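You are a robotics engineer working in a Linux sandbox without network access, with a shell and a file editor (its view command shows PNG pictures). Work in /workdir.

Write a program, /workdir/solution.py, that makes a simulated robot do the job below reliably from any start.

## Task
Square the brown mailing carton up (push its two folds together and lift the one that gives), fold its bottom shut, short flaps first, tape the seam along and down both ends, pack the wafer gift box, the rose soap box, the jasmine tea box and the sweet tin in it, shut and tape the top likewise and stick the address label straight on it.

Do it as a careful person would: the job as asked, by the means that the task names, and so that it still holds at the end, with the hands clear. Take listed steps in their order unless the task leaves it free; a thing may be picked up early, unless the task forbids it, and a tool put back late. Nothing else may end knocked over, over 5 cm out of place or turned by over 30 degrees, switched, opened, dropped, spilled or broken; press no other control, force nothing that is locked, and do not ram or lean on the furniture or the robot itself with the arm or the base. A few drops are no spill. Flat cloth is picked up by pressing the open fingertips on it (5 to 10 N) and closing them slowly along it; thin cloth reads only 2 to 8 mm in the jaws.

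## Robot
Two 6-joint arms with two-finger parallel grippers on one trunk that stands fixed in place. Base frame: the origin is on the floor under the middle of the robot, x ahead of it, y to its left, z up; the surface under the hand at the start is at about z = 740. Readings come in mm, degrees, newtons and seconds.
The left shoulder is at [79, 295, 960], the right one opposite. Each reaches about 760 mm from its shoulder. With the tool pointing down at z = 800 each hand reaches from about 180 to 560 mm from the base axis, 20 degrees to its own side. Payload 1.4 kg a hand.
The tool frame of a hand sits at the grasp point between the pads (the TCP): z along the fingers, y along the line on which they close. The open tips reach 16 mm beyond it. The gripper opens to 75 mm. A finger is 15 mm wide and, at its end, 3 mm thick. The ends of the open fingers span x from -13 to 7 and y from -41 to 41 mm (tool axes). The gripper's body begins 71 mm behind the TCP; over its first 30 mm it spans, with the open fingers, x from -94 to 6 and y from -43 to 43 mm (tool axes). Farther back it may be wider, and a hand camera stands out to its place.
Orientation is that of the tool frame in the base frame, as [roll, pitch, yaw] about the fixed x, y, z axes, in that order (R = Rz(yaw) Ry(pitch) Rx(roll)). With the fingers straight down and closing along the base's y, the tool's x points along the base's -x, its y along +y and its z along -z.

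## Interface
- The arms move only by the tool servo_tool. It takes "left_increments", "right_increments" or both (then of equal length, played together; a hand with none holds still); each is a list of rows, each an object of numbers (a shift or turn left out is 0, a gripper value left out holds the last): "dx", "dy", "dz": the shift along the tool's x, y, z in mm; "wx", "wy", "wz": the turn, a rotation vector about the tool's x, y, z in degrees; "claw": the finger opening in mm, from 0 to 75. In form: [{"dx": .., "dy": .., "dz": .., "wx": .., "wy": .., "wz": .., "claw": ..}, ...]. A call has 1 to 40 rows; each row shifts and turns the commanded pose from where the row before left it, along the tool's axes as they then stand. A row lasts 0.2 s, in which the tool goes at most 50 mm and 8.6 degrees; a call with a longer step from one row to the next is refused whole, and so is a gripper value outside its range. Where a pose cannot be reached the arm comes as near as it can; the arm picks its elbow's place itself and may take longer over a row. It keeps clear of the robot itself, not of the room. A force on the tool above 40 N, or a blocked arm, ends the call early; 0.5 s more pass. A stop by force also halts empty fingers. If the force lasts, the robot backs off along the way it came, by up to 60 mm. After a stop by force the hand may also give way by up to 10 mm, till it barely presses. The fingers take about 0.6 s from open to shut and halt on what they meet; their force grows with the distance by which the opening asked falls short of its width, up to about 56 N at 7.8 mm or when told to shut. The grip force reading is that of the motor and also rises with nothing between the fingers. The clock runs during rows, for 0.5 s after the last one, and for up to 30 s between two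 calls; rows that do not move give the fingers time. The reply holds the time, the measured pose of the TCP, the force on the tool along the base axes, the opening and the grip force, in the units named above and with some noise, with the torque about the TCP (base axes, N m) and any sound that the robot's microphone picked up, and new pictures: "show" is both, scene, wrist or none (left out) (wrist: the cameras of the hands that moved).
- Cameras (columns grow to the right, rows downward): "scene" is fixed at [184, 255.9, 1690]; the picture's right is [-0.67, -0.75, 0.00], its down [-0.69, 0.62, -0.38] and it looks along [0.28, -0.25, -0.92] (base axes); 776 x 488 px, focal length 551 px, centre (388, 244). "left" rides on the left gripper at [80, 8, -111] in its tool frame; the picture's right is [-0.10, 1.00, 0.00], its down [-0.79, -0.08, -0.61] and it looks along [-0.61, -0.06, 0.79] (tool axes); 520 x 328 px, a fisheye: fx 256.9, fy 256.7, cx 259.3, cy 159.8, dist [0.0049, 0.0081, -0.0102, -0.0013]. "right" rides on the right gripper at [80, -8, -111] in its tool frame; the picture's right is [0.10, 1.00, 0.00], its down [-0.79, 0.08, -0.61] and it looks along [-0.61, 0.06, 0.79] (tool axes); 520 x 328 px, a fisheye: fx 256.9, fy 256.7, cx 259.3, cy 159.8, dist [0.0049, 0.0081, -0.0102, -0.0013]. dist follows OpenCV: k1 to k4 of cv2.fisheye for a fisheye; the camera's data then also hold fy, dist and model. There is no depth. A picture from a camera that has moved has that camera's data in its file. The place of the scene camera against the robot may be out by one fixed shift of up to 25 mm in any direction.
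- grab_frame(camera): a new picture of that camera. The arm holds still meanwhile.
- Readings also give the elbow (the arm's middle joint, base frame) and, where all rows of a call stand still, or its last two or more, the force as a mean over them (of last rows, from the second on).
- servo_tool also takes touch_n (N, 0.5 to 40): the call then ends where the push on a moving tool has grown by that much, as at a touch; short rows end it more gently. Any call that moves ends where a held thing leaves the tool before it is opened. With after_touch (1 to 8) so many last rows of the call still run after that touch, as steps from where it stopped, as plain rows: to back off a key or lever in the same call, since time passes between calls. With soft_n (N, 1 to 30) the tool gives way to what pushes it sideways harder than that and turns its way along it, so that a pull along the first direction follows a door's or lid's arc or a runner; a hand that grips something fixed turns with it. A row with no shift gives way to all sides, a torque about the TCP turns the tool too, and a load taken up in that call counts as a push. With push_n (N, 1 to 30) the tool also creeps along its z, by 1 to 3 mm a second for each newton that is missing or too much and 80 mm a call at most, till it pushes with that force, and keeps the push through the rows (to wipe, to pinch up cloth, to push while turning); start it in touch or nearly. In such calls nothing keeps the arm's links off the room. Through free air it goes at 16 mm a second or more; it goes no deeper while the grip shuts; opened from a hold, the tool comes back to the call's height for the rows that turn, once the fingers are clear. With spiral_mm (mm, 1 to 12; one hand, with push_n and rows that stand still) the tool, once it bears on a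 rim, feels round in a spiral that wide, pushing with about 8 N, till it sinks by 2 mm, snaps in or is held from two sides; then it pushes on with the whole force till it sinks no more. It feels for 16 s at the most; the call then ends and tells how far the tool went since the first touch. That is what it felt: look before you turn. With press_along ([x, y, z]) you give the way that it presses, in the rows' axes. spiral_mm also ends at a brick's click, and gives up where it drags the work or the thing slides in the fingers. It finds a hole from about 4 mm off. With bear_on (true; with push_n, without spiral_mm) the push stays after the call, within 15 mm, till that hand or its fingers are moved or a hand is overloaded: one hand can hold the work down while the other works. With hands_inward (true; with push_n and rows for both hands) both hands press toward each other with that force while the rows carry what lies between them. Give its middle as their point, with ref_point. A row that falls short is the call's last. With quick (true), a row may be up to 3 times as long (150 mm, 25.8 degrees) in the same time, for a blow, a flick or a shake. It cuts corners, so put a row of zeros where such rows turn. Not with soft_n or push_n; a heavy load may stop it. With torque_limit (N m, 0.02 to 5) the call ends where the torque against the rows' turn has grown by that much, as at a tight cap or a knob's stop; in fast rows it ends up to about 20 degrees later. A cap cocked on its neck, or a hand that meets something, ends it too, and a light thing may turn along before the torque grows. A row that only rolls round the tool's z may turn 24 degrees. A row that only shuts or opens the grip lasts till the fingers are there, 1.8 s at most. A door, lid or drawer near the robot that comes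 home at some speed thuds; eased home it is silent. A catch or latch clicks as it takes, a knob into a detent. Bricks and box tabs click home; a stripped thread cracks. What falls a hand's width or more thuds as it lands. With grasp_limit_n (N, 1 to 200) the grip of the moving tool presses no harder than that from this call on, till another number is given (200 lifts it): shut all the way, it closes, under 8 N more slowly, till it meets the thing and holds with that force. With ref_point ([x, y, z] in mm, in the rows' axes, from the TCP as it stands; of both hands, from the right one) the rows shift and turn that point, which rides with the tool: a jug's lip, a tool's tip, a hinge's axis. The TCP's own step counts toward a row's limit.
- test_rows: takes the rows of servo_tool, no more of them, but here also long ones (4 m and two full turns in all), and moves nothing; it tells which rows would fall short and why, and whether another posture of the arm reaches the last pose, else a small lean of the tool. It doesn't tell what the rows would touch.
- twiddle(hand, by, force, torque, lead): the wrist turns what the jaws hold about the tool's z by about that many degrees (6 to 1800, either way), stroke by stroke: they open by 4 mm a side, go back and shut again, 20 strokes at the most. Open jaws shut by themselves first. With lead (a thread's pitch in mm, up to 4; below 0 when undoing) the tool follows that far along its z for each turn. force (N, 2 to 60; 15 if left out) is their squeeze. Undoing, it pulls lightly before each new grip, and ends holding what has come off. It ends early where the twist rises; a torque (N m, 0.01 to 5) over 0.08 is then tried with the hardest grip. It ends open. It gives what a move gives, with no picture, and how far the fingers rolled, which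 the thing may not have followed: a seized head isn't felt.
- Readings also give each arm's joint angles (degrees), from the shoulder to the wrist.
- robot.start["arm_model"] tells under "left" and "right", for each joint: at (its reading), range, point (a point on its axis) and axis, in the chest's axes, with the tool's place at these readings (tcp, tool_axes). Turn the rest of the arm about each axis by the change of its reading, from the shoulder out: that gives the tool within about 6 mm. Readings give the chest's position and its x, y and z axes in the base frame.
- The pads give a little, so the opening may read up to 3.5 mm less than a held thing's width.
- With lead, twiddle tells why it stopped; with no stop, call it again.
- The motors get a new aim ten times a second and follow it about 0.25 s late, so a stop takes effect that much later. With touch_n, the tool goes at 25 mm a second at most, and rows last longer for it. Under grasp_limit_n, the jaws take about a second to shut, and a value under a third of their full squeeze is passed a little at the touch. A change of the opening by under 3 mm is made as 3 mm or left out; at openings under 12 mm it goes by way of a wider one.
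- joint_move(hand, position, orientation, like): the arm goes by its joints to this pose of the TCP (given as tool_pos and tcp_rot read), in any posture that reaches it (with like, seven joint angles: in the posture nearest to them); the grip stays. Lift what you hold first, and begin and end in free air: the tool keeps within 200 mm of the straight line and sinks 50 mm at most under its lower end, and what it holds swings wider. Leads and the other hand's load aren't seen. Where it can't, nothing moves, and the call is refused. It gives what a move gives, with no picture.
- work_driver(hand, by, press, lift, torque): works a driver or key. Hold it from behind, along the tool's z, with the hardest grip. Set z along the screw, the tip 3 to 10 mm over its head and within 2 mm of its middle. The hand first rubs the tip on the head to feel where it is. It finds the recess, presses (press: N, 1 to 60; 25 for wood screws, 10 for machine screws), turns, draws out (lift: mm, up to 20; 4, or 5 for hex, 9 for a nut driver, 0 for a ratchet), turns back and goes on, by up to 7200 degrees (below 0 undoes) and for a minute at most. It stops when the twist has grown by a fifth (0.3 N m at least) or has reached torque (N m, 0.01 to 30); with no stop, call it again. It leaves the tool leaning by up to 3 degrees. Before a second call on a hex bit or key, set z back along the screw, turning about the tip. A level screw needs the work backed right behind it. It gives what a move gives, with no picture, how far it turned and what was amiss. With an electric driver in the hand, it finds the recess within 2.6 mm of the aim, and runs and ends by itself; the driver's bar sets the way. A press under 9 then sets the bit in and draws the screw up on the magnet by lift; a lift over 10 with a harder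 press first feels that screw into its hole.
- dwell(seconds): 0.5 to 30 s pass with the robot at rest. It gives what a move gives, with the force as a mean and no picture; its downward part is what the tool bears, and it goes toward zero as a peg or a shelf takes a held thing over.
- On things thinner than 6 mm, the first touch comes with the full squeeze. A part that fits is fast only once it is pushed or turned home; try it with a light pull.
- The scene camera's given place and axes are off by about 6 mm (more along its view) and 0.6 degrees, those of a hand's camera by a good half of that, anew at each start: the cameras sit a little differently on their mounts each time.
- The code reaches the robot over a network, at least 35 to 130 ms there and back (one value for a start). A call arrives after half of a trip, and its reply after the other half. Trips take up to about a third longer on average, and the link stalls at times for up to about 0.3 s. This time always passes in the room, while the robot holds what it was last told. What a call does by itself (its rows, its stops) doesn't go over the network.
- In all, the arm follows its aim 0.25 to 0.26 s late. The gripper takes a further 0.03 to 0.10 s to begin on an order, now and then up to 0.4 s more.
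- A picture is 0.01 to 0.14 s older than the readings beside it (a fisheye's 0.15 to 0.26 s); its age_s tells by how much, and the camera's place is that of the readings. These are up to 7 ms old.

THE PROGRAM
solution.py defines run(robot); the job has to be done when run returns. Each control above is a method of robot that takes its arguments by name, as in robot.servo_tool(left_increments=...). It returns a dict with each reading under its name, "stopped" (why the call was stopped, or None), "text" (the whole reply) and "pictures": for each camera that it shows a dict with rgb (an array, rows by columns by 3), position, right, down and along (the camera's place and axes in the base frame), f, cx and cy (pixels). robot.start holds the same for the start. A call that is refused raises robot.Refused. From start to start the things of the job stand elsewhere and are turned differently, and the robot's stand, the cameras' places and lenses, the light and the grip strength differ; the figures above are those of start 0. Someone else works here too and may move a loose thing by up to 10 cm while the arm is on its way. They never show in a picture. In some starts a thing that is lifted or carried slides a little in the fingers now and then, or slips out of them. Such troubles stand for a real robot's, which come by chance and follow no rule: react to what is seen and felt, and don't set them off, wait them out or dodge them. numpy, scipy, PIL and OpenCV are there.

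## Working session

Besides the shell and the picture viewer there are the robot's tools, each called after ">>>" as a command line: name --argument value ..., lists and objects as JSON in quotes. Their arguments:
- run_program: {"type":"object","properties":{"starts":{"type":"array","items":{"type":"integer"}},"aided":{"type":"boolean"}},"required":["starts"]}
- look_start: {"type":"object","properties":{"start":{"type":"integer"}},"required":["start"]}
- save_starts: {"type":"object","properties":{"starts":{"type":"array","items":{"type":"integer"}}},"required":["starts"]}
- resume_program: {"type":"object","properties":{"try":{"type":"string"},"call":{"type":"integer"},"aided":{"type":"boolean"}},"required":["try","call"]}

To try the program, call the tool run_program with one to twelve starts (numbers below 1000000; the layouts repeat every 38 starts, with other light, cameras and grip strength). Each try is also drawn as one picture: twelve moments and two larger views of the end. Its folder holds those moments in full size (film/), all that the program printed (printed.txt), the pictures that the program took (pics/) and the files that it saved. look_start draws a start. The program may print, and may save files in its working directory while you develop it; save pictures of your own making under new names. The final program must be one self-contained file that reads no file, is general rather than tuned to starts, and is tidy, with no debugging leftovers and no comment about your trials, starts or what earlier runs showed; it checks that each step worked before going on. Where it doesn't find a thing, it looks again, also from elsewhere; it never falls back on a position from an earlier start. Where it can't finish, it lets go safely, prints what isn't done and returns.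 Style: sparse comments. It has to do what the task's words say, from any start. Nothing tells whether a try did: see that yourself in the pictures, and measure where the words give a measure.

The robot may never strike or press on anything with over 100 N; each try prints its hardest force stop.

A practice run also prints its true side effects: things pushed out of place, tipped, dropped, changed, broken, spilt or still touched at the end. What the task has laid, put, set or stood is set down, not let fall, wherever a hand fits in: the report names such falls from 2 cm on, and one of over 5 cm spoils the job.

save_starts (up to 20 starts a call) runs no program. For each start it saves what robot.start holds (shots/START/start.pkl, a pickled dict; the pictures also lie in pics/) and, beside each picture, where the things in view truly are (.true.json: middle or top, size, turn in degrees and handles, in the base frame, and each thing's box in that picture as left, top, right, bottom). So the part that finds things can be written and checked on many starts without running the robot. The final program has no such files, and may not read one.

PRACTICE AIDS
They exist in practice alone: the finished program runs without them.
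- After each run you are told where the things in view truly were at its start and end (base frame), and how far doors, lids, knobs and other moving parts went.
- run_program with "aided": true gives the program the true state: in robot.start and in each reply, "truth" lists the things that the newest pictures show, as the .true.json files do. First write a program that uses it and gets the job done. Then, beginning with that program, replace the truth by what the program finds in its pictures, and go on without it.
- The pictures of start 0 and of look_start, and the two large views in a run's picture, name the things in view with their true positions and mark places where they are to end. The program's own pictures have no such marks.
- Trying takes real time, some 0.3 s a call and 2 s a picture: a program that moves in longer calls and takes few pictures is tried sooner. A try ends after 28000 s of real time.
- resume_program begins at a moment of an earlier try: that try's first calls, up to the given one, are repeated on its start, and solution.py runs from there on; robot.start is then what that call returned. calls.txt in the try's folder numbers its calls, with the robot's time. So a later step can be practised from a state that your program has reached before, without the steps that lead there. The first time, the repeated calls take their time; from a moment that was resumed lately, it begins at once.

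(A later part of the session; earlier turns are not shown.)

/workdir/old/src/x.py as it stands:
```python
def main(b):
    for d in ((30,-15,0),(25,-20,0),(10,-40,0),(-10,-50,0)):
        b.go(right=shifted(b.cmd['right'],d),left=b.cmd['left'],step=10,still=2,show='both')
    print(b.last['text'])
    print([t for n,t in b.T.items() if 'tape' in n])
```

View /workdir/v/a.png

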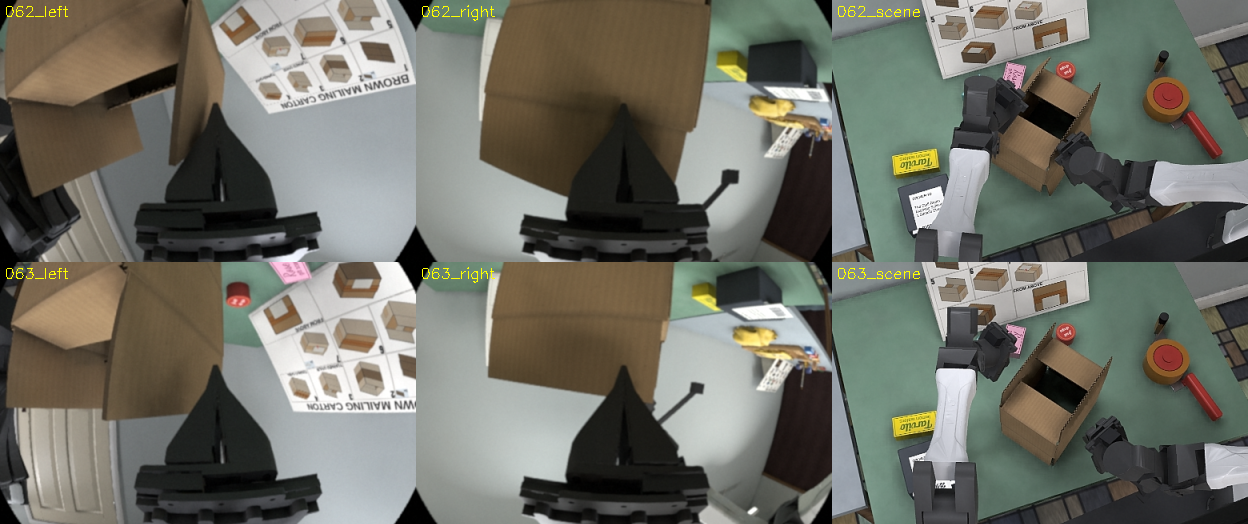

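```bash
cd /workdir && ls && wc -l src/*.py && cat order.txt
```

```text
crop.py
dev.py
dry.py
kin.py
lay.py
mont.py
o.sh
old
order.txt
pics
runs
shots
show.py
solution.py
src
start0
v
xb.py
  134 src/arms.py
  206 src/base.py
   45 src/cam.py
   72 src/dbg.py
  226 src/job.py
   96 src/room.py
   40 src/truth.py
    2 src/x.py
  821 total
base cam room arms truth job
```

```bash
cd /workdir && cat src/base.py src/cam.py src/room.py
```

```text
"""Makes up a mailing carton, packs it, tapes it and labels it."""
from itertools import product

import cv2
import numpy as np
from scipy import ndimage
from scipy.optimize import least_squares
from scipy.sparse.csgraph import dijkstra
from scipy.spatial.transform import Rotation

LEFT, RIGHT = HANDS = ("left", "right")
OTHER = {LEFT: RIGHT, RIGHT: LEFT}
SIDE = {LEFT: 1.0, RIGHT: -1.0}
UP = np.array([0.0, 0.0, 1.0])
DOWN = np.diag([-1.0, 1.0, -1.0])
TABLE = 740.0


class Trouble(Exception):
    """A step did not work out."""


class Slipped(Trouble):
    """The held thing left the fingers."""


# ---------------------------------------------------------------- geometry

def vec(*a):
    return np.array(a, float)


def norm(v):
    return np.linalg.norm(v, axis=-1)


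def unit(v):
    v = np.asarray(v, float)
    return v / np.maximum(norm(v), 1e-12)[..., None]


def cos(deg):
    return np.cos(np.radians(deg))


def sin(deg):
    return np.sin(np.radians(deg))


def atan(y, x):
    return np.degrees(np.arctan2(y, x))


def wrap(a, period=360.0):
    return (a + period / 2) % period - period / 2


def spin(axis, deg):
    i, j = (axis + 1) % 3, (axis + 2) % 3
    R = np.zeros(np.shape(deg) + (3, 3))
    R[..., axis, axis] = 1
    R[..., i, i] = R[..., j, j] = cos(deg)
    R[..., j, i] = sin(deg)
    R[..., i, j] = -R[..., j, i]
    return R


def rx(deg):
    return spin(0, deg)


def ry(deg):
    return spin(1, deg)


def rz(deg):
    return spin(2, deg)


def turned(w):
    return Rotation.from_rotvec(np.radians(w)).as_matrix()


def rotvec(R):
    return np.degrees(Rotation.from_matrix(R).as_rotvec())


def pose(p=(0, 0, 0), R=np.eye(3)):
    T = np.zeros(np.broadcast_shapes(np.shape(p)[:-1], R.shape[:-2]) + (4, 4))
    T[..., :3, :3], T[..., :3, 3], T[..., 3, 3] = R, p, 1
    return T


def inv(T):
    return np.linalg.inv(T)


def apply(T, p):
    return np.asarray(p, float) @ T[:3, :3].T + T[:3, 3]


def shifted(T, d):
    return pose(d) @ T


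def raised(T, height):
    return shifted(T, UP * height)


def about(p, R):
    return pose(p, R) @ pose(-np.asarray(p, float))


def heading(T):
    return atan(T[1, 0], T[0, 0])


def placed(x, y, yaw):
    return pose((x, y, TABLE), rz(yaw))


def blend(A, B, s):
    s = np.asarray(s, float)[..., None]
    return pose(A[:3, 3] * (1 - s) + B[:3, 3] * s, A[:3, :3] @ turned(rotvec(A[:3, :3].T @ B[:3, :3]) * s))


def apart(A, B):
    return norm(A[:3, 3] - B[:3, 3]), norm(rotvec(A[:3, :3].T @ B[:3, :3]))


def axes(z, x):
    """Tool axes with the fingers along z and the camera's side as near to x as may be."""
    z = unit(z)
    x = unit(np.asarray(x, float) - z * np.dot(x, z))
    return np.column_stack([x, np.cross(z, x), z])


def down(yaw=0.0, lean=0.0, roll=0.0):
    """Fingers down, the camera behind them as seen along yaw; the tips lean ahead and roll to the left."""
    return rz(yaw) @ ry(-lean) @ rx(roll) @ DOWN


def tips(p, R):
    """The tool pose that has the middle between the fingertips at p."""
    return pose(p, R) @ pose((2, 0, -16))


# ---------------------------------------------------------------- arm model

UPPER, FORE, WRIST = 264.0, float(np.hypot(245, 60)), 74.0
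FORE_BEND = atan(60, 245)
TOOL = vec(44, 0, 166.3)
Q_LOW = vec(-147, -87, 22, -87, 3, -117)
Q_HIGH = vec(147, 117, 174, 87, 177, 117)
STIFFNESS = vec(80, 80, 80, 10, 10, 10) * 1000 * np.pi / 180


def chain(hand, q):
    """Tool pose, and the place and axis of each joint."""
    q1, q2, q3, q4, q5, q6 = np.moveaxis(np.asarray(q, float), -1, 0)
    R1 = rz(q1)
    base = vec(60, 300 * SIDE[hand], 960) + 0 * R1[..., 0]
    shoulder = base + 20 * R1[..., 0]
    elbow = shoulder + UPPER * (R1 @ ry(q2))[..., 2]
    wrist = elbow + FORE * (R1 @ ry(q2 + q3 - FORE_BEND))[..., 2]
    R4 = R1 @ ry(q2 + q3 + q4 - 180)
    cross = wrist - WRIST * R4[..., 2]
    R = R4 @ rx(90 - q5) @ rz(-q6) @ DOWN
    places = np.stack([base, shoulder, elbow, wrist, cross, cross], -2)
    turns = np.stack([R1[..., 2], R1[..., 1], R1[..., 1], R1[..., 1], -R4[..., 0], R[..., 2]], -2)
    return pose(cross + R @ TOOL, R), places, turns


def solve(hand, T):
    """Joint angles for poses, and by how many degrees they stay inside their ranges."""
    T = np.asarray(T)
    R = T[..., :3, :3]
    x, y, z = np.moveaxis(T[..., :3, 3] - R @ TOOL - vec(60, 300 * SIDE[hand], 960), -1, 0)
    q1 = atan(y, x)
    M = rz(-q1) @ R @ DOWN
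    roll = np.degrees(np.arcsin(np.clip(-M[..., 1, 2], -1, 1)))
    pitch = wrap(atan(M[..., 0, 2], M[..., 2, 2]) + 60) - 60
    r, z = np.hypot(x, y) - 20 + WRIST * sin(pitch), z + WRIST * cos(pitch)
    reach = np.hypot(r, z)
    bend = np.degrees(np.arccos(np.clip((reach ** 2 - UPPER ** 2 - FORE ** 2) / (2 * UPPER * FORE), -1, 1)))
    q2 = atan(r, z) - atan(FORE * sin(bend), UPPER + FORE * cos(bend))
    q3 = bend + FORE_BEND
    q = np.stack([q1, q2, q3, pitch + 180 - q2 - q3, 90 - roll, -atan(M[..., 1, 0], M[..., 1, 1])], -1)
    return q, np.minimum(np.minimum(q - Q_LOW, Q_HIGH - q).min(-1), (UPPER + FORE - 3 - reach) * 0.7)


def wind_up(hand, q, force, at):
    """How far the soft joints must be led for the tool to exert a force at one of its points."""
    T, places, turns = chain(hand, q)
    point = T[..., :3, 3] + T[..., :3, :3] @ np.asarray(at, float)
    return (turns * np.cross(point[..., None, :] - places, np.asarray(force, float))).sum(-1) / STIFFNESS


def pressing(hand, T, force, at=(-2, 0, 14)):
    q = solve(hand, T)[0]
    return chain(hand, q + wind_up(hand, q, force, at))[0]


def read_pose(reply, hand):
    R = Rotation.from_euler("xyz", reply[hand + "_tcp_rot"], degrees=True).as_matrix()
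    return pose(reply[hand + "_tool_pos"], R)


# ---------------------------------------------------------------- cameras

class View:
    """A picture with its camera; T takes camera axes (right, down, along) to the base frame."""

    def __init__(self, pic):
        self.rgb = np.ascontiguousarray(pic["rgb"])
        u, _, vt = np.linalg.svd(np.column_stack([pic["right"], pic["down"], pic["along"]]))
        self.T = pose(pic["position"], u @ vt)
        self.f = vec(pic["f"], pic.get("fy", pic["f"]))
        self.c = vec(pic["cx"], pic["cy"])
        self.k = np.array(pic["dist"], float) if pic.get("model") == "fisheye" else None
        self.h, self.w = self.rgb.shape[:2]

    def bent(self, t):
        k, t2 = self.k, t * t
        return t * (1 + t2 * (k[0] + t2 * (k[1] + t2 * (k[2] + t2 * k[3]))))

    def project(self, p, T=None):
        T = self.T if T is None else T
        c = (np.asarray(p, float) - T[:3, 3]) @ T[:3, :3]
        if self.k is None:
            return c[..., :2] / np.maximum(c[..., 2:], 1.0) * self.f + self.c
        r = np.maximum(np.hypot(c[..., 0], c[..., 1]), 1e-9)
        t = np.arctan2(r, c[..., 2])
        d = self.bent(np.minimum(t, 1.3)) + np.maximum(t - 1.3, 0)
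        return c[..., :2] * (d / r)[..., None] * self.f + self.c

    def rays(self, px):
        n = (np.asarray(px, float) - self.c) / self.f
        if self.k is None:
            d = np.concatenate([n, np.ones(n.shape[:-1] + (1,))], -1)
            d /= np.linalg.norm(d, axis=-1, keepdims=True)
        else:
            r = np.maximum(np.linalg.norm(n, axis=-1), 1e-9)
            grid = np.linspace(0, 1.35, 400)
            t = np.interp(r, self.bent(grid), grid)
            d = np.concatenate([n * (np.sin(t) / r)[..., None], np.cos(t)[..., None]], -1)
        return d @ self.T[:3, :3].T

    def on_level(self, px, z):
        d = self.rays(px)
        return self.T[:3, 3] + d * ((z - self.T[2, 3]) / np.minimum(d[..., 2:], -1e-3))


# ---------------------------------------------------------------- clearance

def block(T, low, high):
    low, high = vec(*low), vec(*high)
    return T @ pose((low + high) / 2), np.abs(high - low) / 2


def block_gap(solid, points):
    d = np.abs(apply(inv(solid[0]), points)) - solid[1]
    return norm(np.maximum(d, 0)) + np.minimum(d.max(-1), 0)


def hand_balls(hand, opening):
    h, c = opening / 2, 8 * SIDE[hand]
    half = vec((-2, h + 2, 11, 5), (-5, h + 2, 0, 7), (-2, h + 3, -15, 8), (-22, h + 2, -15, 8), (-5, h + 6, -35, 11),
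               (-42, h + 2, -36, 11), (-10, h + 8, -58, 15), (-75, h, -58, 16), (-18, 22, -80, 23), (-72, 22, -80, 23))
    middle = vec((-44, 0, -120, 32), (-44, 0, -175, 36), (20, c, -128, 9), (55, c, -128, 9), (88, c, -123, 19))
    return np.vstack([half, half * vec(1, -1, 1, 1), middle])


def arm_balls(hand, q, on_tool):
    """Middles and radii of balls that cover an arm and what rides on its tool."""
    T, places, turns = chain(hand, q)
    shoulder, elbow, wrist, cross = (places[..., i, :] for i in (1, 2, 3, 4))
    knee = elbow + 55 * np.cross(unit(wrist - elbow), turns[..., 2, :])
    ahead = -turns[..., 4, :]
    links = [(cross + 65 * ahead, 36), (wrist + 45 * ahead, 38), (wrist, 42), (elbow, 55)]
    links += [(wrist + (knee - wrist) * s, 38) for s in (0.2, 0.4, 0.6, 0.8)]
    links += [(shoulder + (elbow - shoulder) * s, 52) for s in (0.25, 0.5, 0.75)]
    tool = np.einsum("...ij,nj->...ni", T[..., :3, :3], on_tool[:, :3]) + T[..., None, :3, 3]
    return (np.concatenate([tool, np.stack([p for p, _ in links], -2)], -2),
            np.concatenate([on_tool[:, 3], [r for _, r in links]]))


class Room:
    """What the arms must keep clear of."""

    def __init__(self):
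        self.solids = {"table": [block(pose(), (100, -1200, 500), (1500, 1200, TABLE))],
                       "robot": [block(pose(), (-300, -395, 700), (178, 395, 895)),
                                 block(pose(), (-300, -170, 700), (0, 170, 1800))]}

    def gap(self, points, radii, skip=()):
        least = np.full(points.shape[:-2], 1e3)
        for name, solids in self.solids.items():
            if name not in skip:
                for solid in solids:
                    least = np.minimum(least, (block_gap(solid, points) - radii).min(-1))
        return least


def balls_gap(a, b):
    d = norm(a[0][..., :, None, :] - b[0][..., None, :, :]) - a[1][:, None] - b[1]
    return d.min((-1, -2))


def find_route(start, goal, gap, margin):
    """Joint waypoints from start to goal that keep the margin as well as the two ends allow."""
    scale = vec(7, 7, 6, 4.5, 3.5, 2.5)
    ends = np.array([start, goal])
    given = gap(ends) - 2

    def free(q):
        needed = (given + 0.12 * norm((q[:, None] - ends) * scale)).min(1)
        return gap(q) >= np.minimum(needed, margin)

    def linked(a, b):
        return free(np.linspace(a, b, int(norm((a - b) * scale) / 14) + 3)).all()

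    if linked(start, goal):
        return [start, goal]
    rng = np.random.default_rng(0)
    for spread in (22, 35, 55):
        along = np.clip(rng.uniform(-0.3, 1.3, (500, 1)), 0, 1)
        q = start + (goal - start) * along + rng.normal(size=(500, 6)) * rng.uniform(0.15, 1, (500, 1)) * spread
        q = np.clip(q, Q_LOW + 4, Q_HIGH - 4)
        nodes = np.vstack([ends, q[free(q)][:200]])
        cost = norm((nodes[:, None] - nodes) * scale) + 15
        checked = set()
        for _ in range(500):
            length, before = dijkstra(cost, indices=0, return_predecessors=True)
            if not np.isfinite(length[1]):
                break
            way = [1]
            while way[0]:
                way.insert(0, before[way[0]])
            for i, j in zip(way, way[1:]):
                if (i, j) not in checked and not linked(nodes[i], nodes[j]):
                    cost[i, j] = cost[j, i] = 0
                    break
                checked.add((i, j))
            else:
                return list(nodes[way])
    return None
```

```bash
cd /workdir && cat src/arms.py src/truth.py src/job.py src/dbg.py src/x.py
```

```text
# ---------------------------------------------------------------- moving

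class Arms:
    """Turns poses into servo rows, and keeps track of what each hand was told and holds."""

    def __init__(self, robot, room):
        self.robot, self.room, self.reading = robot, room, robot.start
        self.aim = {h: self.at(h) for h in HANDS}
        self.sent = dict(self.aim)
        self.load = {h: None for h in HANDS}
        self.adrift = set()

    def at(self, hand):
        return read_pose(self.reading, hand)

    def opening(self, hand):
        return self.reading[hand + "_opening"]

    def force(self, hand):
        return vec(*(self.reading.get(hand + "_mean force") or self.reading[hand + "_contact_force"]))

    def balls(self, hand, q=None, opening=None, held=None):
        on_tool = hand_balls(hand, self.opening(hand) if opening is None else opening)
        held = held or self.load[hand]
        if held:
            on_tool = np.vstack([on_tool, held["balls"]])
        return arm_balls(hand, solve(hand, self.at(hand))[0] if q is None else q, on_tool)

    def ease(self, hand, poses, skip=(), opening=None, held=None, other=True):
        """How comfortably a hand can take these poses: spare degrees, or half the spare millimetres."""
        q, spare = solve(hand, np.reshape(poses, (-1, 4, 4)))
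        if spare.min() < -15:
            return spare.min() - 50
        balls = self.balls(hand, q, opening, held)
        gap = self.room.gap(*balls, skip).min()
        if other:
            gap = min(gap, balls_gap(balls, self.balls(OTHER[hand])).min() - 10)
        return min(spare.min(), gap / 2)

    def ease_both(self, paths, skip=(), opening=None):
        between = balls_gap(*(self.balls(h, solve(h, paths[h])[0], opening) for h in HANDS)).min()
        return min((between - 10) / 2, *(self.ease(h, paths[h], skip, opening, other=False) for h in HANDS))

    def command(self, hand, T):
        q = solve(hand, T)[0]
        if self.load[hand]:
            q = q + wind_up(hand, q, UP * self.load[hand]["weight"], self.load[hand]["middle"])
        return chain(hand, np.clip(q, Q_LOW, Q_HIGH))[0]

    def move(self, paths, speed=200, claw=None, rest=0, turn=40, **options):
        """Leads the hands together through their waypoints, at speed mm and turn degrees a second."""
        paths = {h: np.reshape(p, (-1, 4, 4)) for h, p in paths.items()}
        track = {h: [self.sent[h]] for h in paths}
        for k in range(max(map(len, paths.values()))):
            goal = {h: self.command(h, p[min(k, len(p) - 1)]) for h, p in paths.items()}
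            steps = [np.divide(apart(track[h][-1], goal[h]), (speed * 0.2, turn * 0.2)) for h in paths]
            n = max(1, int(np.ceil(np.max(steps))))
            for h in paths:
                track[h] += list(blend(track[h][-1], goal[h], np.arange(1, n + 1) / n))
        for h in paths:
            track[h] += track[h][-1:] * rest
            self.aim[h] = paths[h][-1]
        claw = claw if isinstance(claw, dict) else dict.fromkeys(paths, claw)
        for first in range(0, len(track[h]) - 1, 40):
            if not self.send({h: t[first:first + 41] for h, t in track.items()}, claw, options):
                return False
        return True

    def send(self, track, claw, options):
        rows = {}
        for h, poses in track.items():
            steps = inv(np.array(poses[:-1])) @ np.array(poses[1:])
            values = np.hstack([steps[:, :3, 3], rotvec(steps[:, :3, :3])]).tolist()
            grip = {} if claw.get(h) is None else {"claw": float(claw[h])}
            rows[h + "_increments"] = [dict(zip(("dx", "dy", "dz", "wx", "wy", "wz"), v), **grip) for v in values]
        self.reading = reply = self.robot.servo_tool(**rows, **options)
        if not reply["stopped"] and "out of reach" not in reply["text"]:
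            self.sent.update({h: poses[-1] for h, poses in track.items()})
            return True
        for h in track:
            self.sent[h] = self.aim[h] = self.at(h)
            if "commanded pose is now the measured one" not in reply["text"]:
                self.adrift.add(h)
        if "touch_n" in options and "touch" in (reply["stopped"] or ""):
            return False
        raise Trouble(reply["stopped"] or "a pose was out of reach")

    def go(self, hand, path, **options):
        return self.move({hand: path}, **options)

    def grip(self, hand, opening, **options):
        self.go(hand, self.aim[hand], claw=opening, **options)
        return self.opening(hand)

    def settle(self, hand, T, within=1.5):
        """Goes to a pose and works off what friction leaves of the way."""
        self.go(hand, T, speed=100, rest=1)
        for _ in range(2):
            miss = T[:3, 3] - self.at(hand)[:3, 3]
            if norm(miss) > within:
                self.go(hand, shifted(self.aim[hand], np.clip(miss, -8, 8)), rest=1)

    def travel(self, hand, T, skip=(), margin=22, claw=None, rest=0):
        """Goes to a pose by a way that keeps clear of everything."""
        start, (goal, spare) = solve(hand, self.aim[hand])[0], solve(hand, T)
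        if spare < -3:
            raise Trouble("the %s hand cannot reach its place" % hand)
        other = self.balls(OTHER[hand])
        opening = max(self.opening(hand), claw or 0)

        def gap(q):
            balls = self.balls(hand, q, opening)
            return np.minimum(self.room.gap(*balls, skip), balls_gap(balls, other) - 10)

        way = find_route(start, goal, gap, margin) or find_route(start, goal, gap, margin / 3)
        if way is None:
            raise Trouble("there is no clear way for the %s hand" % hand)
        fine = chain(hand, np.vstack([np.linspace(a, b, int(np.abs(a - b).max() * 2) + 2)
                                      for a, b in zip(way, way[1:])]))[0]
        steps = inv(fine[:-1]) @ fine[1:]
        pace = (36, 7) if self.load[hand] else (44, 7.6)
        rows = np.cumsum(np.maximum(norm(steps[:, :3, 3]) / pace[0], norm(rotvec(steps[:, :3, :3])) / pace[1]))
        marks = np.searchsorted(rows, np.linspace(0, rows[-1], int(rows[-1]) + 2)[1:-1])
        self.go(hand, [*fine[marks + 1], T], speed=248, turn=42.5, claw=claw, rest=rest)


def best(options, rate, what):
    """The option that rates highest; it must rate above zero."""
    score, choice = max(((rate(o), o) for o in options), key=lambda pair: pair[0])
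    if score < -4:
        raise Trouble("no room or reach to " + what)
    return choice


GOODS = {"wafer gift box": (110, 50, 34), "rose soap box": (80, 52, 30), "jasmine tea box": (75, 50, 38), "sweet tin": (52, 52, 35)}


class Eyes:
    def __init__(self, robot, arms):
        self.robot, self.arms = robot, arms

    def survey(self):
        self.robot.grab_frame(camera="scene")
        def P(n, d=0):
            t = TRUTH[n]
            return placed(*(t.get('centre') or t['top'])[:2], t['yaw'] + d)
        o = {n: P(n) for n in GOODS}
        o.update(flat=P('c inside', 90) @ pose((45, 0, 0)), gun=P('red tape gun'), feeder=P('label feeder', 90))
        return o

    def carton(self, guess, shape):
        self.robot.grab_frame(camera="scene")
        T = true_carton(guess, shape)
        print('   carton', shape, T[:2, 3], round(heading(T), 1), 'guess', guess[:2, 3], heading(guess))
        return T


def true_carton(guess, shape):
    last = max(t.get('call', 0) for t in TRUTH.values())
    P = {n: t for n, t in TRUTH.items() if t.get('call', 0) == last and 'pivot' in t and 'flap' in n}
    C, Y = [], []
    for n, t in P.items():
        long = 'back' in n or 'front' in n
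        a, p = vec(*t['axis']), vec(*t['pivot'])
        if shape == "lying":
            if long:
                out = np.cross(a, UP) * (1 if 'back' in n else -1)
                C.append(p - out * WALL / 2); Y.append(atan(a[1], a[0]) + 90)
        else:
            upper = p[2] > 830
            C.append(p + np.cross(a, UP) * (1 if upper else -1) * (77 if long else 107)); Y += [atan(a[1], a[0]) + 90 * long] * (100 if long else 1)
    return placed(*np.mean(C, 0)[:2], heading(guess) + np.mean(wrap(vec(*Y) - heading(guess), 180))) if C else guess


# ---------------------------------------------------------------- the job
# A carton's frame lies on the table under its middle: x away from the robot, y to the left along the seam.

HALF_W, HALF_L, WALL, FLAP, BOARD = 75.0, 105.0, 101.0, 76.0, 3.8
OUT_W, OUT_L = HALF_W + BOARD, HALF_L + BOARD
HALF_TUBE = WALL / 2 + FLAP
RIM = {"bottom": FLAP + WALL, "top": BOARD + WALL}
PARK = {h: pose((290, 430 * SIDE[h], 960), down(20 * SIDE[h], 10)) for h in HANDS}
ROLLER, ROLL, GUN_LEVEL = vec(141.5, -50.5, 0), vec(35, 7.5, 0), 29.0


def gun_blocks(T):
    return [block(T, (-154, -30, 0), (-20, -5, 47)), block(T, (-22, -50, 0), (92, 64, 58)),
            block(T, (90, -64, 0), (155, 0, 56))]


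class Job:
    def __init__(self, robot):
        self.robot, self.room = robot, Room()
        self.arms = Arms(robot, self.room)
        self.eyes = Eyes(robot, self.arms)
        self.things, self.carton, self.spot = {}, None, None

    def note(self, name, T):
        self.things[name] = T
        if name == "gun":
            self.room.solids[name] = gun_blocks(T)
        elif name == "feeder":
            self.room.solids[name] = [block(T, (-60, -61, 0), (60, 61, 76)), block(T, (-86, -40, 70), (0, 40, 78))]
        else:
            x, y, z = GOODS[name]
            self.room.solids[name] = [block(T, (-x / 2, -y / 2, 0), (x / 2, y / 2, z))]

    def note_carton(self, T, low, high):
        self.carton = T
        self.room.solids["carton"] = [block(T, low, high)]

    def park(self, *hands):
        for h in hands:
            self.arms.travel(h, PARK[h])

    def survey(self):
        self.park(*HANDS)
        found = self.eyes.survey()
        self.note_carton(found.pop("flat"), (-HALF_TUBE, -255, 0), (HALF_TUBE, HALF_L, 14))
        for name, T in found.items():
            self.note(name, T)
        self.spot = placed(420, -70, 20)

    def square_up(self):
        """The carton only gives if the fingertips push level with its creases, so the jaws are opened to suit."""
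        arms, F = self.arms, self.carton
        fold = {LEFT: HALF_L, RIGHT: -HALF_L - 2 * HALF_W}
        crease = {LEFT: 3.5, RIGHT: 8.0}
        level = dict.fromkeys(HANDS, 0.0)
        slide = 70

        def opening(h, style):
            return max(crease[h] / sin(style[1]) - 6, 0)

        def finger(h, style, inward, z=0, angle=0):
            (x, roll), r, late = style, opening(h, style) / 2 + 3, max(angle - 30, 0) / 60
            inward, roll = inward + SIDE[h] * slide * late, roll + (38 - roll) * late
            if h == RIGHT:
                inward, z = inward + 2 * HALF_W * (1 - cos(angle)), z + 2 * HALF_W * sin(angle) - angle / 6
            elif late:
                z += 4
            at = (x, fold[h] - SIDE[h] * (inward - r * cos(roll)), level[h] + z + r * sin(roll))
            return F @ tips(at, down(0, 0, -SIDE[h] * roll))

        def pushing(h, inward, angle, force):
            T = finger(h, style[h], inward, 0, angle)
            return pressing(h, T, -SIDE[h] * force * F[:3, 1] - 2 * UP * (angle <= 30 * (h == LEFT)))

        def rate(h, style):
            poses = [finger(h, style, -14), finger(h, style, 0), finger(h, style, 0, 0, 90)]
            room = arms.ease(h, poses, ("table", "carton"), opening(h, style), other=False)
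            return min(room, 8) - 0.1 * abs(style[1] - 22)

        def styles(x):
            return {h: max(product([x], (16, 22)), key=lambda s: rate(h, s)) for h in HANDS}

        def span():
            return (arms.at(LEFT) - arms.at(RIGHT))[:3, 3] @ F[:3, 1]

        style = best(map(styles, (0, 15, -15, 30, -30)),
                     lambda s: min(rate(h, s[h]) for h in HANDS) - 0.08 * abs(s[LEFT][0]), "get at the folds")
        for h in HANDS:
            arms.travel(h, finger(h, style[h], -14, 50), claw=opening(h, style[h]))
        arms.move({h: finger(h, style[h], -14, 12) for h in HANDS})
        arms.move({h: pressing(h, finger(h, style[h], -14, -2), -3 * UP) for h in HANDS}, speed=40, rest=1)
        level = {h: (arms.at(h) - finger(h, style[h], 0))[2, 3] for h in HANDS}
        arms.move({h: [pushing(h, 0, 0, 0), pushing(h, 10, 0, 2)] for h in HANDS}, speed=40, rest=1)
        flat = span()
        arms.move({h: [pushing(h, 5, a, n) for a, n in ((10, 5), (22, 9), (30, 13))] for h in HANDS}, speed=70, rest=1)
        if flat - span() < 21:
            raise Trouble("the carton did not give")
        arms.move({h: [pushing(h, 3, a, n) for a, n in ((45, 8), (60, 5), (75, 4), (90, 3))] for h in HANDS}, speed=70, show="scene")
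        F = F @ pose((0, -slide, 0))

        def corner(angle, force, above=0):
            roll = np.interp(angle, (90, 135), (35, 14))
            y = -HALF_L - 2 * HALF_W * cos(angle) + 38 - 24 * cos(roll)
            z = level[RIGHT] + 2 * BOARD + 2 * HALF_W * sin(angle) - 22 * sin(roll) + above
            T = F @ tips((style[RIGHT][0], y, z), down(0, 0, roll))
            return pressing(RIGHT, T, force * (0.25 * sin(angle) ** 4 * F[:3, 1] - UP))

        arms.go(RIGHT, corner(88, 0, 8), claw=44, speed=60, rest=1)
        arms.go(RIGHT, [corner(90, 5), corner(94, 11)], speed=60, show="scene")
        arms.go(LEFT, shifted(arms.at(LEFT), F[:3, :3] @ vec(0, 40, 50)), speed=80)
        self.note_carton(F, (-HALF_TUBE, -OUT_L, 0), (HALF_TUBE, OUT_L + 20, 2 * OUT_W))
        self.park(LEFT)
        pic("scene")
        arms.go(RIGHT, [corner(a, n) for a, n in ((108, 11), (122, 10), (135, 9))], speed=70, rest=20, show="scene")
        arms.go(RIGHT, [corner(a, n) for a, n in ((128, 5), (115, 4), (100, 2), (90, 0))] + [corner(85, 0, 45)], speed=90, show="scene")
        self.note_carton(F, (-HALF_TUBE, -OUT_L, 0), (HALF_TUBE, OUT_L, 2 * OUT_W))

    def stand_up(self):
        """Takes the lying carton by its upper near flap, and stands it on its far end at the work spot."""
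        arms = self.arms
        self.park(RIGHT)
        F = self.eyes.carton(self.carton, "lying")
        self.note_carton(F, (-HALF_TUBE, -OUT_L, 0), (HALF_TUBE, OUT_L, 2 * OUT_W))
        heel = vec(HALF_TUBE, 0, 0)
        end = self.spot @ pose((-OUT_W, 0, 0), ry(90)) @ pose(-heel)

        def pinch(body, bend, slant, y, out=0):
            z = vec(cos(slant), sin(slant), 0)
            hinge = body @ pose((-WALL / 2, y, 2 * OUT_W - BOARD / 2), ry(bend))
            return hinge @ pose((-58 - out, 0, 0), axes(z, np.sign(slant) * np.cross(z, UP)))

        def path(steep, slant, y):
            first, last = pinch(F, steep, slant, y), pinch(end, 0, slant, y)
            poses = []
            for s, lift in zip((0, 0.15, 0.3, 0.5, 0.7, 0.85, 1), (15, 15, 20, 30, 35, 35, 35)):
                bend = max(steep - 90 * s, 3)
                yaw = s * wrap(heading(self.spot) - heading(F))
                T = pinch(F @ pose(UP * lift, rz(yaw)) @ about(heel, ry(90 * s)), bend, slant, y)
                T[:2, 3] = blend(first, last, s)[:2, 3]
                poses.append(T)
            return poses + [last]

        def entry(steep, slant, y):
            T = pose(pinch(F, 0, slant, y)[:3, 3], pinch(F, steep, slant, y)[:3, :3])
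            return [shifted(T, F[:3, :3] @ vec(x, 0, z)) for x, z in ((-40, 70), (-40, 16), (-3, 12))]

        def leave(steep, slant, y):
            return pose(pinch(end, -2, slant, y, 42)[:3, 3], pinch(end, -30, slant, y)[:3, :3])

        def rate(option):
            hand, steep, slant, y = option
            poses = entry(*option[1:]) + path(*option[1:]) + [leave(*option[1:])]
            room = arms.ease(hand, poses, ("carton",), 60, other=False)
            return min(room, 10) - 0.1 * abs(y) - 0.03 * abs(abs(slant) - 45) - 0.1 * (steep - 25)

        hand, *way = best([(h, steep, -SIDE[h] * slant, y) for h, steep, slant, y in product(
            (RIGHT, LEFT), (25, 35, 45), (32, 45, 58), (0, -20, 20))], rate, "stand the carton up")
        arms.travel(hand, entry(*way)[0], claw=60)
        poses = path(*way)
        arms.go(hand, entry(*way)[1:], speed=70, show="both")
        if not 0.8 < arms.grip(hand, 0, show="both") < 9:
            raise Trouble("the flap is not in the fingers")
        arms.go(hand, poses[:-1], speed=120, turn=25)
        arms.go(hand, poses[-1], speed=40, rest=1, show="scene")
        arms.grip(hand, 55)
        arms.go(hand, leave(*way), speed=120)
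        self.note_carton(self.spot, (-OUT_W, -OUT_L, 0), (OUT_W, OUT_L, 2 * HALF_TUBE))

    def fold_short(self, end):
        arms = self.arms
        S = self.eyes.carton(self.carton, "standing")
        self.note_carton(S, (-OUT_W, -OUT_L, 0), (OUT_W, OUT_L, RIM[end] + FLAP))
        hinge = RIM[end] - BOARD

        def finger(h, lean, angle, opening, frame=self.spot, r=50):
            roll = np.interp(angle, (0, 45), (0, 20))
            out = BOARD / 2 + np.interp(opening, (0, 8), (0, BOARD / 2))
            at = (-28, SIDE[h] * (HALF_L + BOARD / 2 - r * sin(angle) + out * cos(angle)), hinge + r * cos(angle) + out * sin(angle))
            return frame @ tips(at, down(0, lean, -SIDE[h] * roll)) @ pose((0, -SIDE[h] * opening / 2, 0))

        def path(h, lean):
            return [raised(finger(h, lean + 20, 0, 0), 40)] + [finger(h, lean, a, 30) for a in (0, 30, 60, 90, 135)]

        lean = best((10, 15, 20, 25, 30), lambda l: min(6, arms.ease_both(
            {h: path(h, l) for h in HANDS}, ("carton",), 30)), "fold the short flaps")
        for h in (RIGHT, LEFT):
            arms.travel(h, raised(finger(h, lean + 20, 0, 0, S), 44), claw=70)
        arms.move({h: finger(h, lean, 0, 0, S) for h in HANDS}, speed=100)
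        arms.move(dict(arms.aim), claw=0, show="both")
        arms.move({h: finger(h, lean, 0, 0) for h in HANDS}, speed=70, rest=1, show="both")
        mark("pinched")
        arms.move({h: finger(h, lean, 0, 20) for h in HANDS}, claw=30, rest=2, show="scene")

        def folding(h, angle, force):
            return pressing(h, finger(h, lean, angle, 30), force * (self.spot[:3, :3] @ vec(0, -SIDE[h] * cos(angle), -sin(angle))))

        for a, n in ((8, 4), (18, 8), (35, 9), (60, 8), (90, 7), (115, 7), (135, 7)):
            arms.move({h: folding(h, a, n) for h in HANDS}, speed=70, rest=2, show="scene")
        arms.move({h: [finger(h, lean, 100, 30), raised(finger(h, lean + 20, 60, 30), 80)] for h in HANDS}, speed=120, show="both")

    def fold_long(self, end):
        arms = self.arms
        S = self.eyes.carton(self.carton, "standing")
        self.note_carton(S, (-OUT_W, -OUT_L, 0), (OUT_W, OUT_L, RIM[end] + FLAP))

        def finger(h, style, angle, out=BOARD + 5):
            yaw, lean = style
            x = HALF_W - 54 * sin(angle) + out * cos(angle)
            z = RIM[end] + 54 * cos(angle) + (out - 4) * sin(angle)
            return S @ tips((SIDE[h] * x, 30, z), down(yaw - 90 * (h == LEFT), lean))

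        def path(h, style):
            return [finger(h, style, 0, 42)] + [finger(h, style, a) for a in (0, 20, 40, 60, 80, 92)]

        def rate(style):
            return min(8, arms.ease_both({h: path(h, style[h]) for h in HANDS}, ("carton",), 0)) - 0.1 * style[LEFT][0]

        style = best([{LEFT: (yaw, lean), RIGHT: (0, 60)} for yaw in (0, 10, 20) for lean in (50, 40)], rate, "fold the long flaps")
        for h in HANDS:
            arms.travel(h, path(h, style[h])[0], claw=0)
        arms.move({h: path(h, style[h])[:4] for h in HANDS}, speed=70, show="both")
        arms.move({h: path(h, style[h])[4:] + [pressing(h, path(h, style[h])[-1], -9 * UP)] for h in HANDS},
                  speed=70, rest=2, show="both")
        arms.move({h: path(h, style[h])[::-2] for h in HANDS}, speed=120, show="both")

import pickle,builtins,base64,traceback,time,copy
_out=open('out.txt','w')
def print(*a): builtins.print(*a,file=_out,flush=True)
np.set_printoptions(precision=1,suppress=True,linewidth=170)
STATE=None
TRUTH={}
def short(n): return n.replace('brown mailing carton','c')
class Proxy:
    def __init__(s,r):
        s.r=r; s.start=r.start; s.Refused=r.Refused; s.log=[]; s.job=None; s.quiet=False
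    def snap(s):
        j=s.job
        if j is None: return None
        return copy.deepcopy({n:{k:v for k,v in o.__dict__.items() if k not in('robot','room','arms','eyes','reading')} for n,o in parts(j).items()})
    def note(s,r):
        s.log.append(dict(r))
        if r.get('pictures') and r.get('truth'):
            f={short(t['name']):t for t in r['truth']}; TRUTH.update(f)
            for t in f.values(): t['call']=len(s.log)-1
            print('    T',' '.join('%s=%d'%(''.join(w[0] for w in n.split()[1:]),t['now']) for n,t in sorted(f.items()) if 'now' in t),*['%s %s %s %s;'%(n[:8],np.int_(t.get('centre',t.get('top'))),t.get('yaw'),t.get('tilt','')) for n,t in f.items() if n in WATCH])
    def __getattr__(s,name):
        def call(**k):
            if s.log and s.log[-1] is not None: s.log[-1].setdefault('state',s.snap())
            r=getattr(s.r,name)(**k)
            if name=='servo_tool':
                st=[f.name for f in traceback.extract_stack() if f.name not in('call','send','move','go','run','main','<lambda>','attempt')][-2:]
                for h in HANDS:
                    if h+'_increments' in k:
                        print('#%d'%len(s.log),'/'.join(st),h[0],'t',r['t'],np.int_(np.round(r[h+'_tool_pos'])),'e',np.int_(np.round(vec(*r[h+'_tool_pos'])-s.job.arms.aim[h][:3,3])),'F',vec(*(r.get(h+'_mean force') or r[h+'_contact_force'])),'op',r[h+'_opening'])
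            extra=[l[:220] for l in r['text'].split('\n') if l and not l.startswith(('left_','right_','chest','t:','left joints','right joints','stops so far')) and 'png' not in l]
            if extra: print('  TEXT',extra)
            s.note(r)
            return r
        return call
WATCH=['c','c inside','red tape gun']
def parts(j): return dict(job=j,**{n:getattr(j,n) for n in('arms','room','eyes') if hasattr(j,n)})
def mark(name):
    P.log[-1]['state']=P.snap(); print('=== %s at call %d%s'%(name,len(P.log)-1,'' if 't' in P.log[-1] else ' (no readings)'))
def pic(*cams):
    for c in cams: P.grab_frame(camera=c)
def run(robot):
    global P
    P=Proxy(robot)
    st=pickle.loads(base64.b64decode(STATE)) if STATE else None
    if st: P.log=[None]*st['n']; P.start=dict(st['reading'],**robot.start); TRUTH.update(st['truth'])
    P.note(P.start)
    j=P.job=Job(P)
    if st:
        for n,o in parts(j).items(): o.__dict__.update(st['state'].get(n,{}))
    try: main(j)
    except Exception: print(traceback.format_exc()[-1500:])
    finally:
        mark('end'); pickle.dump(P.log,open('log.pkl','wb'))
VERB=[False]; LOUD=[]
_ease=Arms.ease
def ease(s,hand,poses,skip=(),opening=None,held=None,other=True):
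    v=_ease(s,hand,poses,skip,opening,held,other)
    if VERB[0]:
        q,sp=solve(hand,np.reshape(poses,(-1,4,4))); k=int(np.argmin(sp)); b=s.balls(hand,q,opening,held)
        G={n:np.min([block_gap(x,b[0])-b[1] for x in S],0) for n,S in s.room.solids.items() if n not in skip and S}
        n=min(G,key=lambda n:G[n].min())
        print('      ease %s %.0f: spare %.0f at %d %s; %s %.0f at %s; other %.0f'%(hand,v,sp[k],k,np.int_(q[k]),n,G[n].min(),np.int_(np.unravel_index(G[n].argmin(),G[n].shape)),balls_gap(b,s.balls(OTHER[hand])).min() if other else 999))
    return v
Arms.ease=ease
_best=best
def best(options,rate,what):
    options=list(options); t=time.time()
    VERB[0]=what in LOUD; sc,ch=max(((rate(o),o) for o in options),key=lambda p:p[0])
    print('   best',what,'%.1f'%sc,str(ch).replace('\n','').replace('np.float64','')[:150],'(%d, %.1fs)'%(len(options),time.time()-t))
    VERB[0]=True; rate(ch); VERB[0]=False
    return _best([ch],rate,what)
def main(j):
    j.fold_long('bottom'); mark('long')
```

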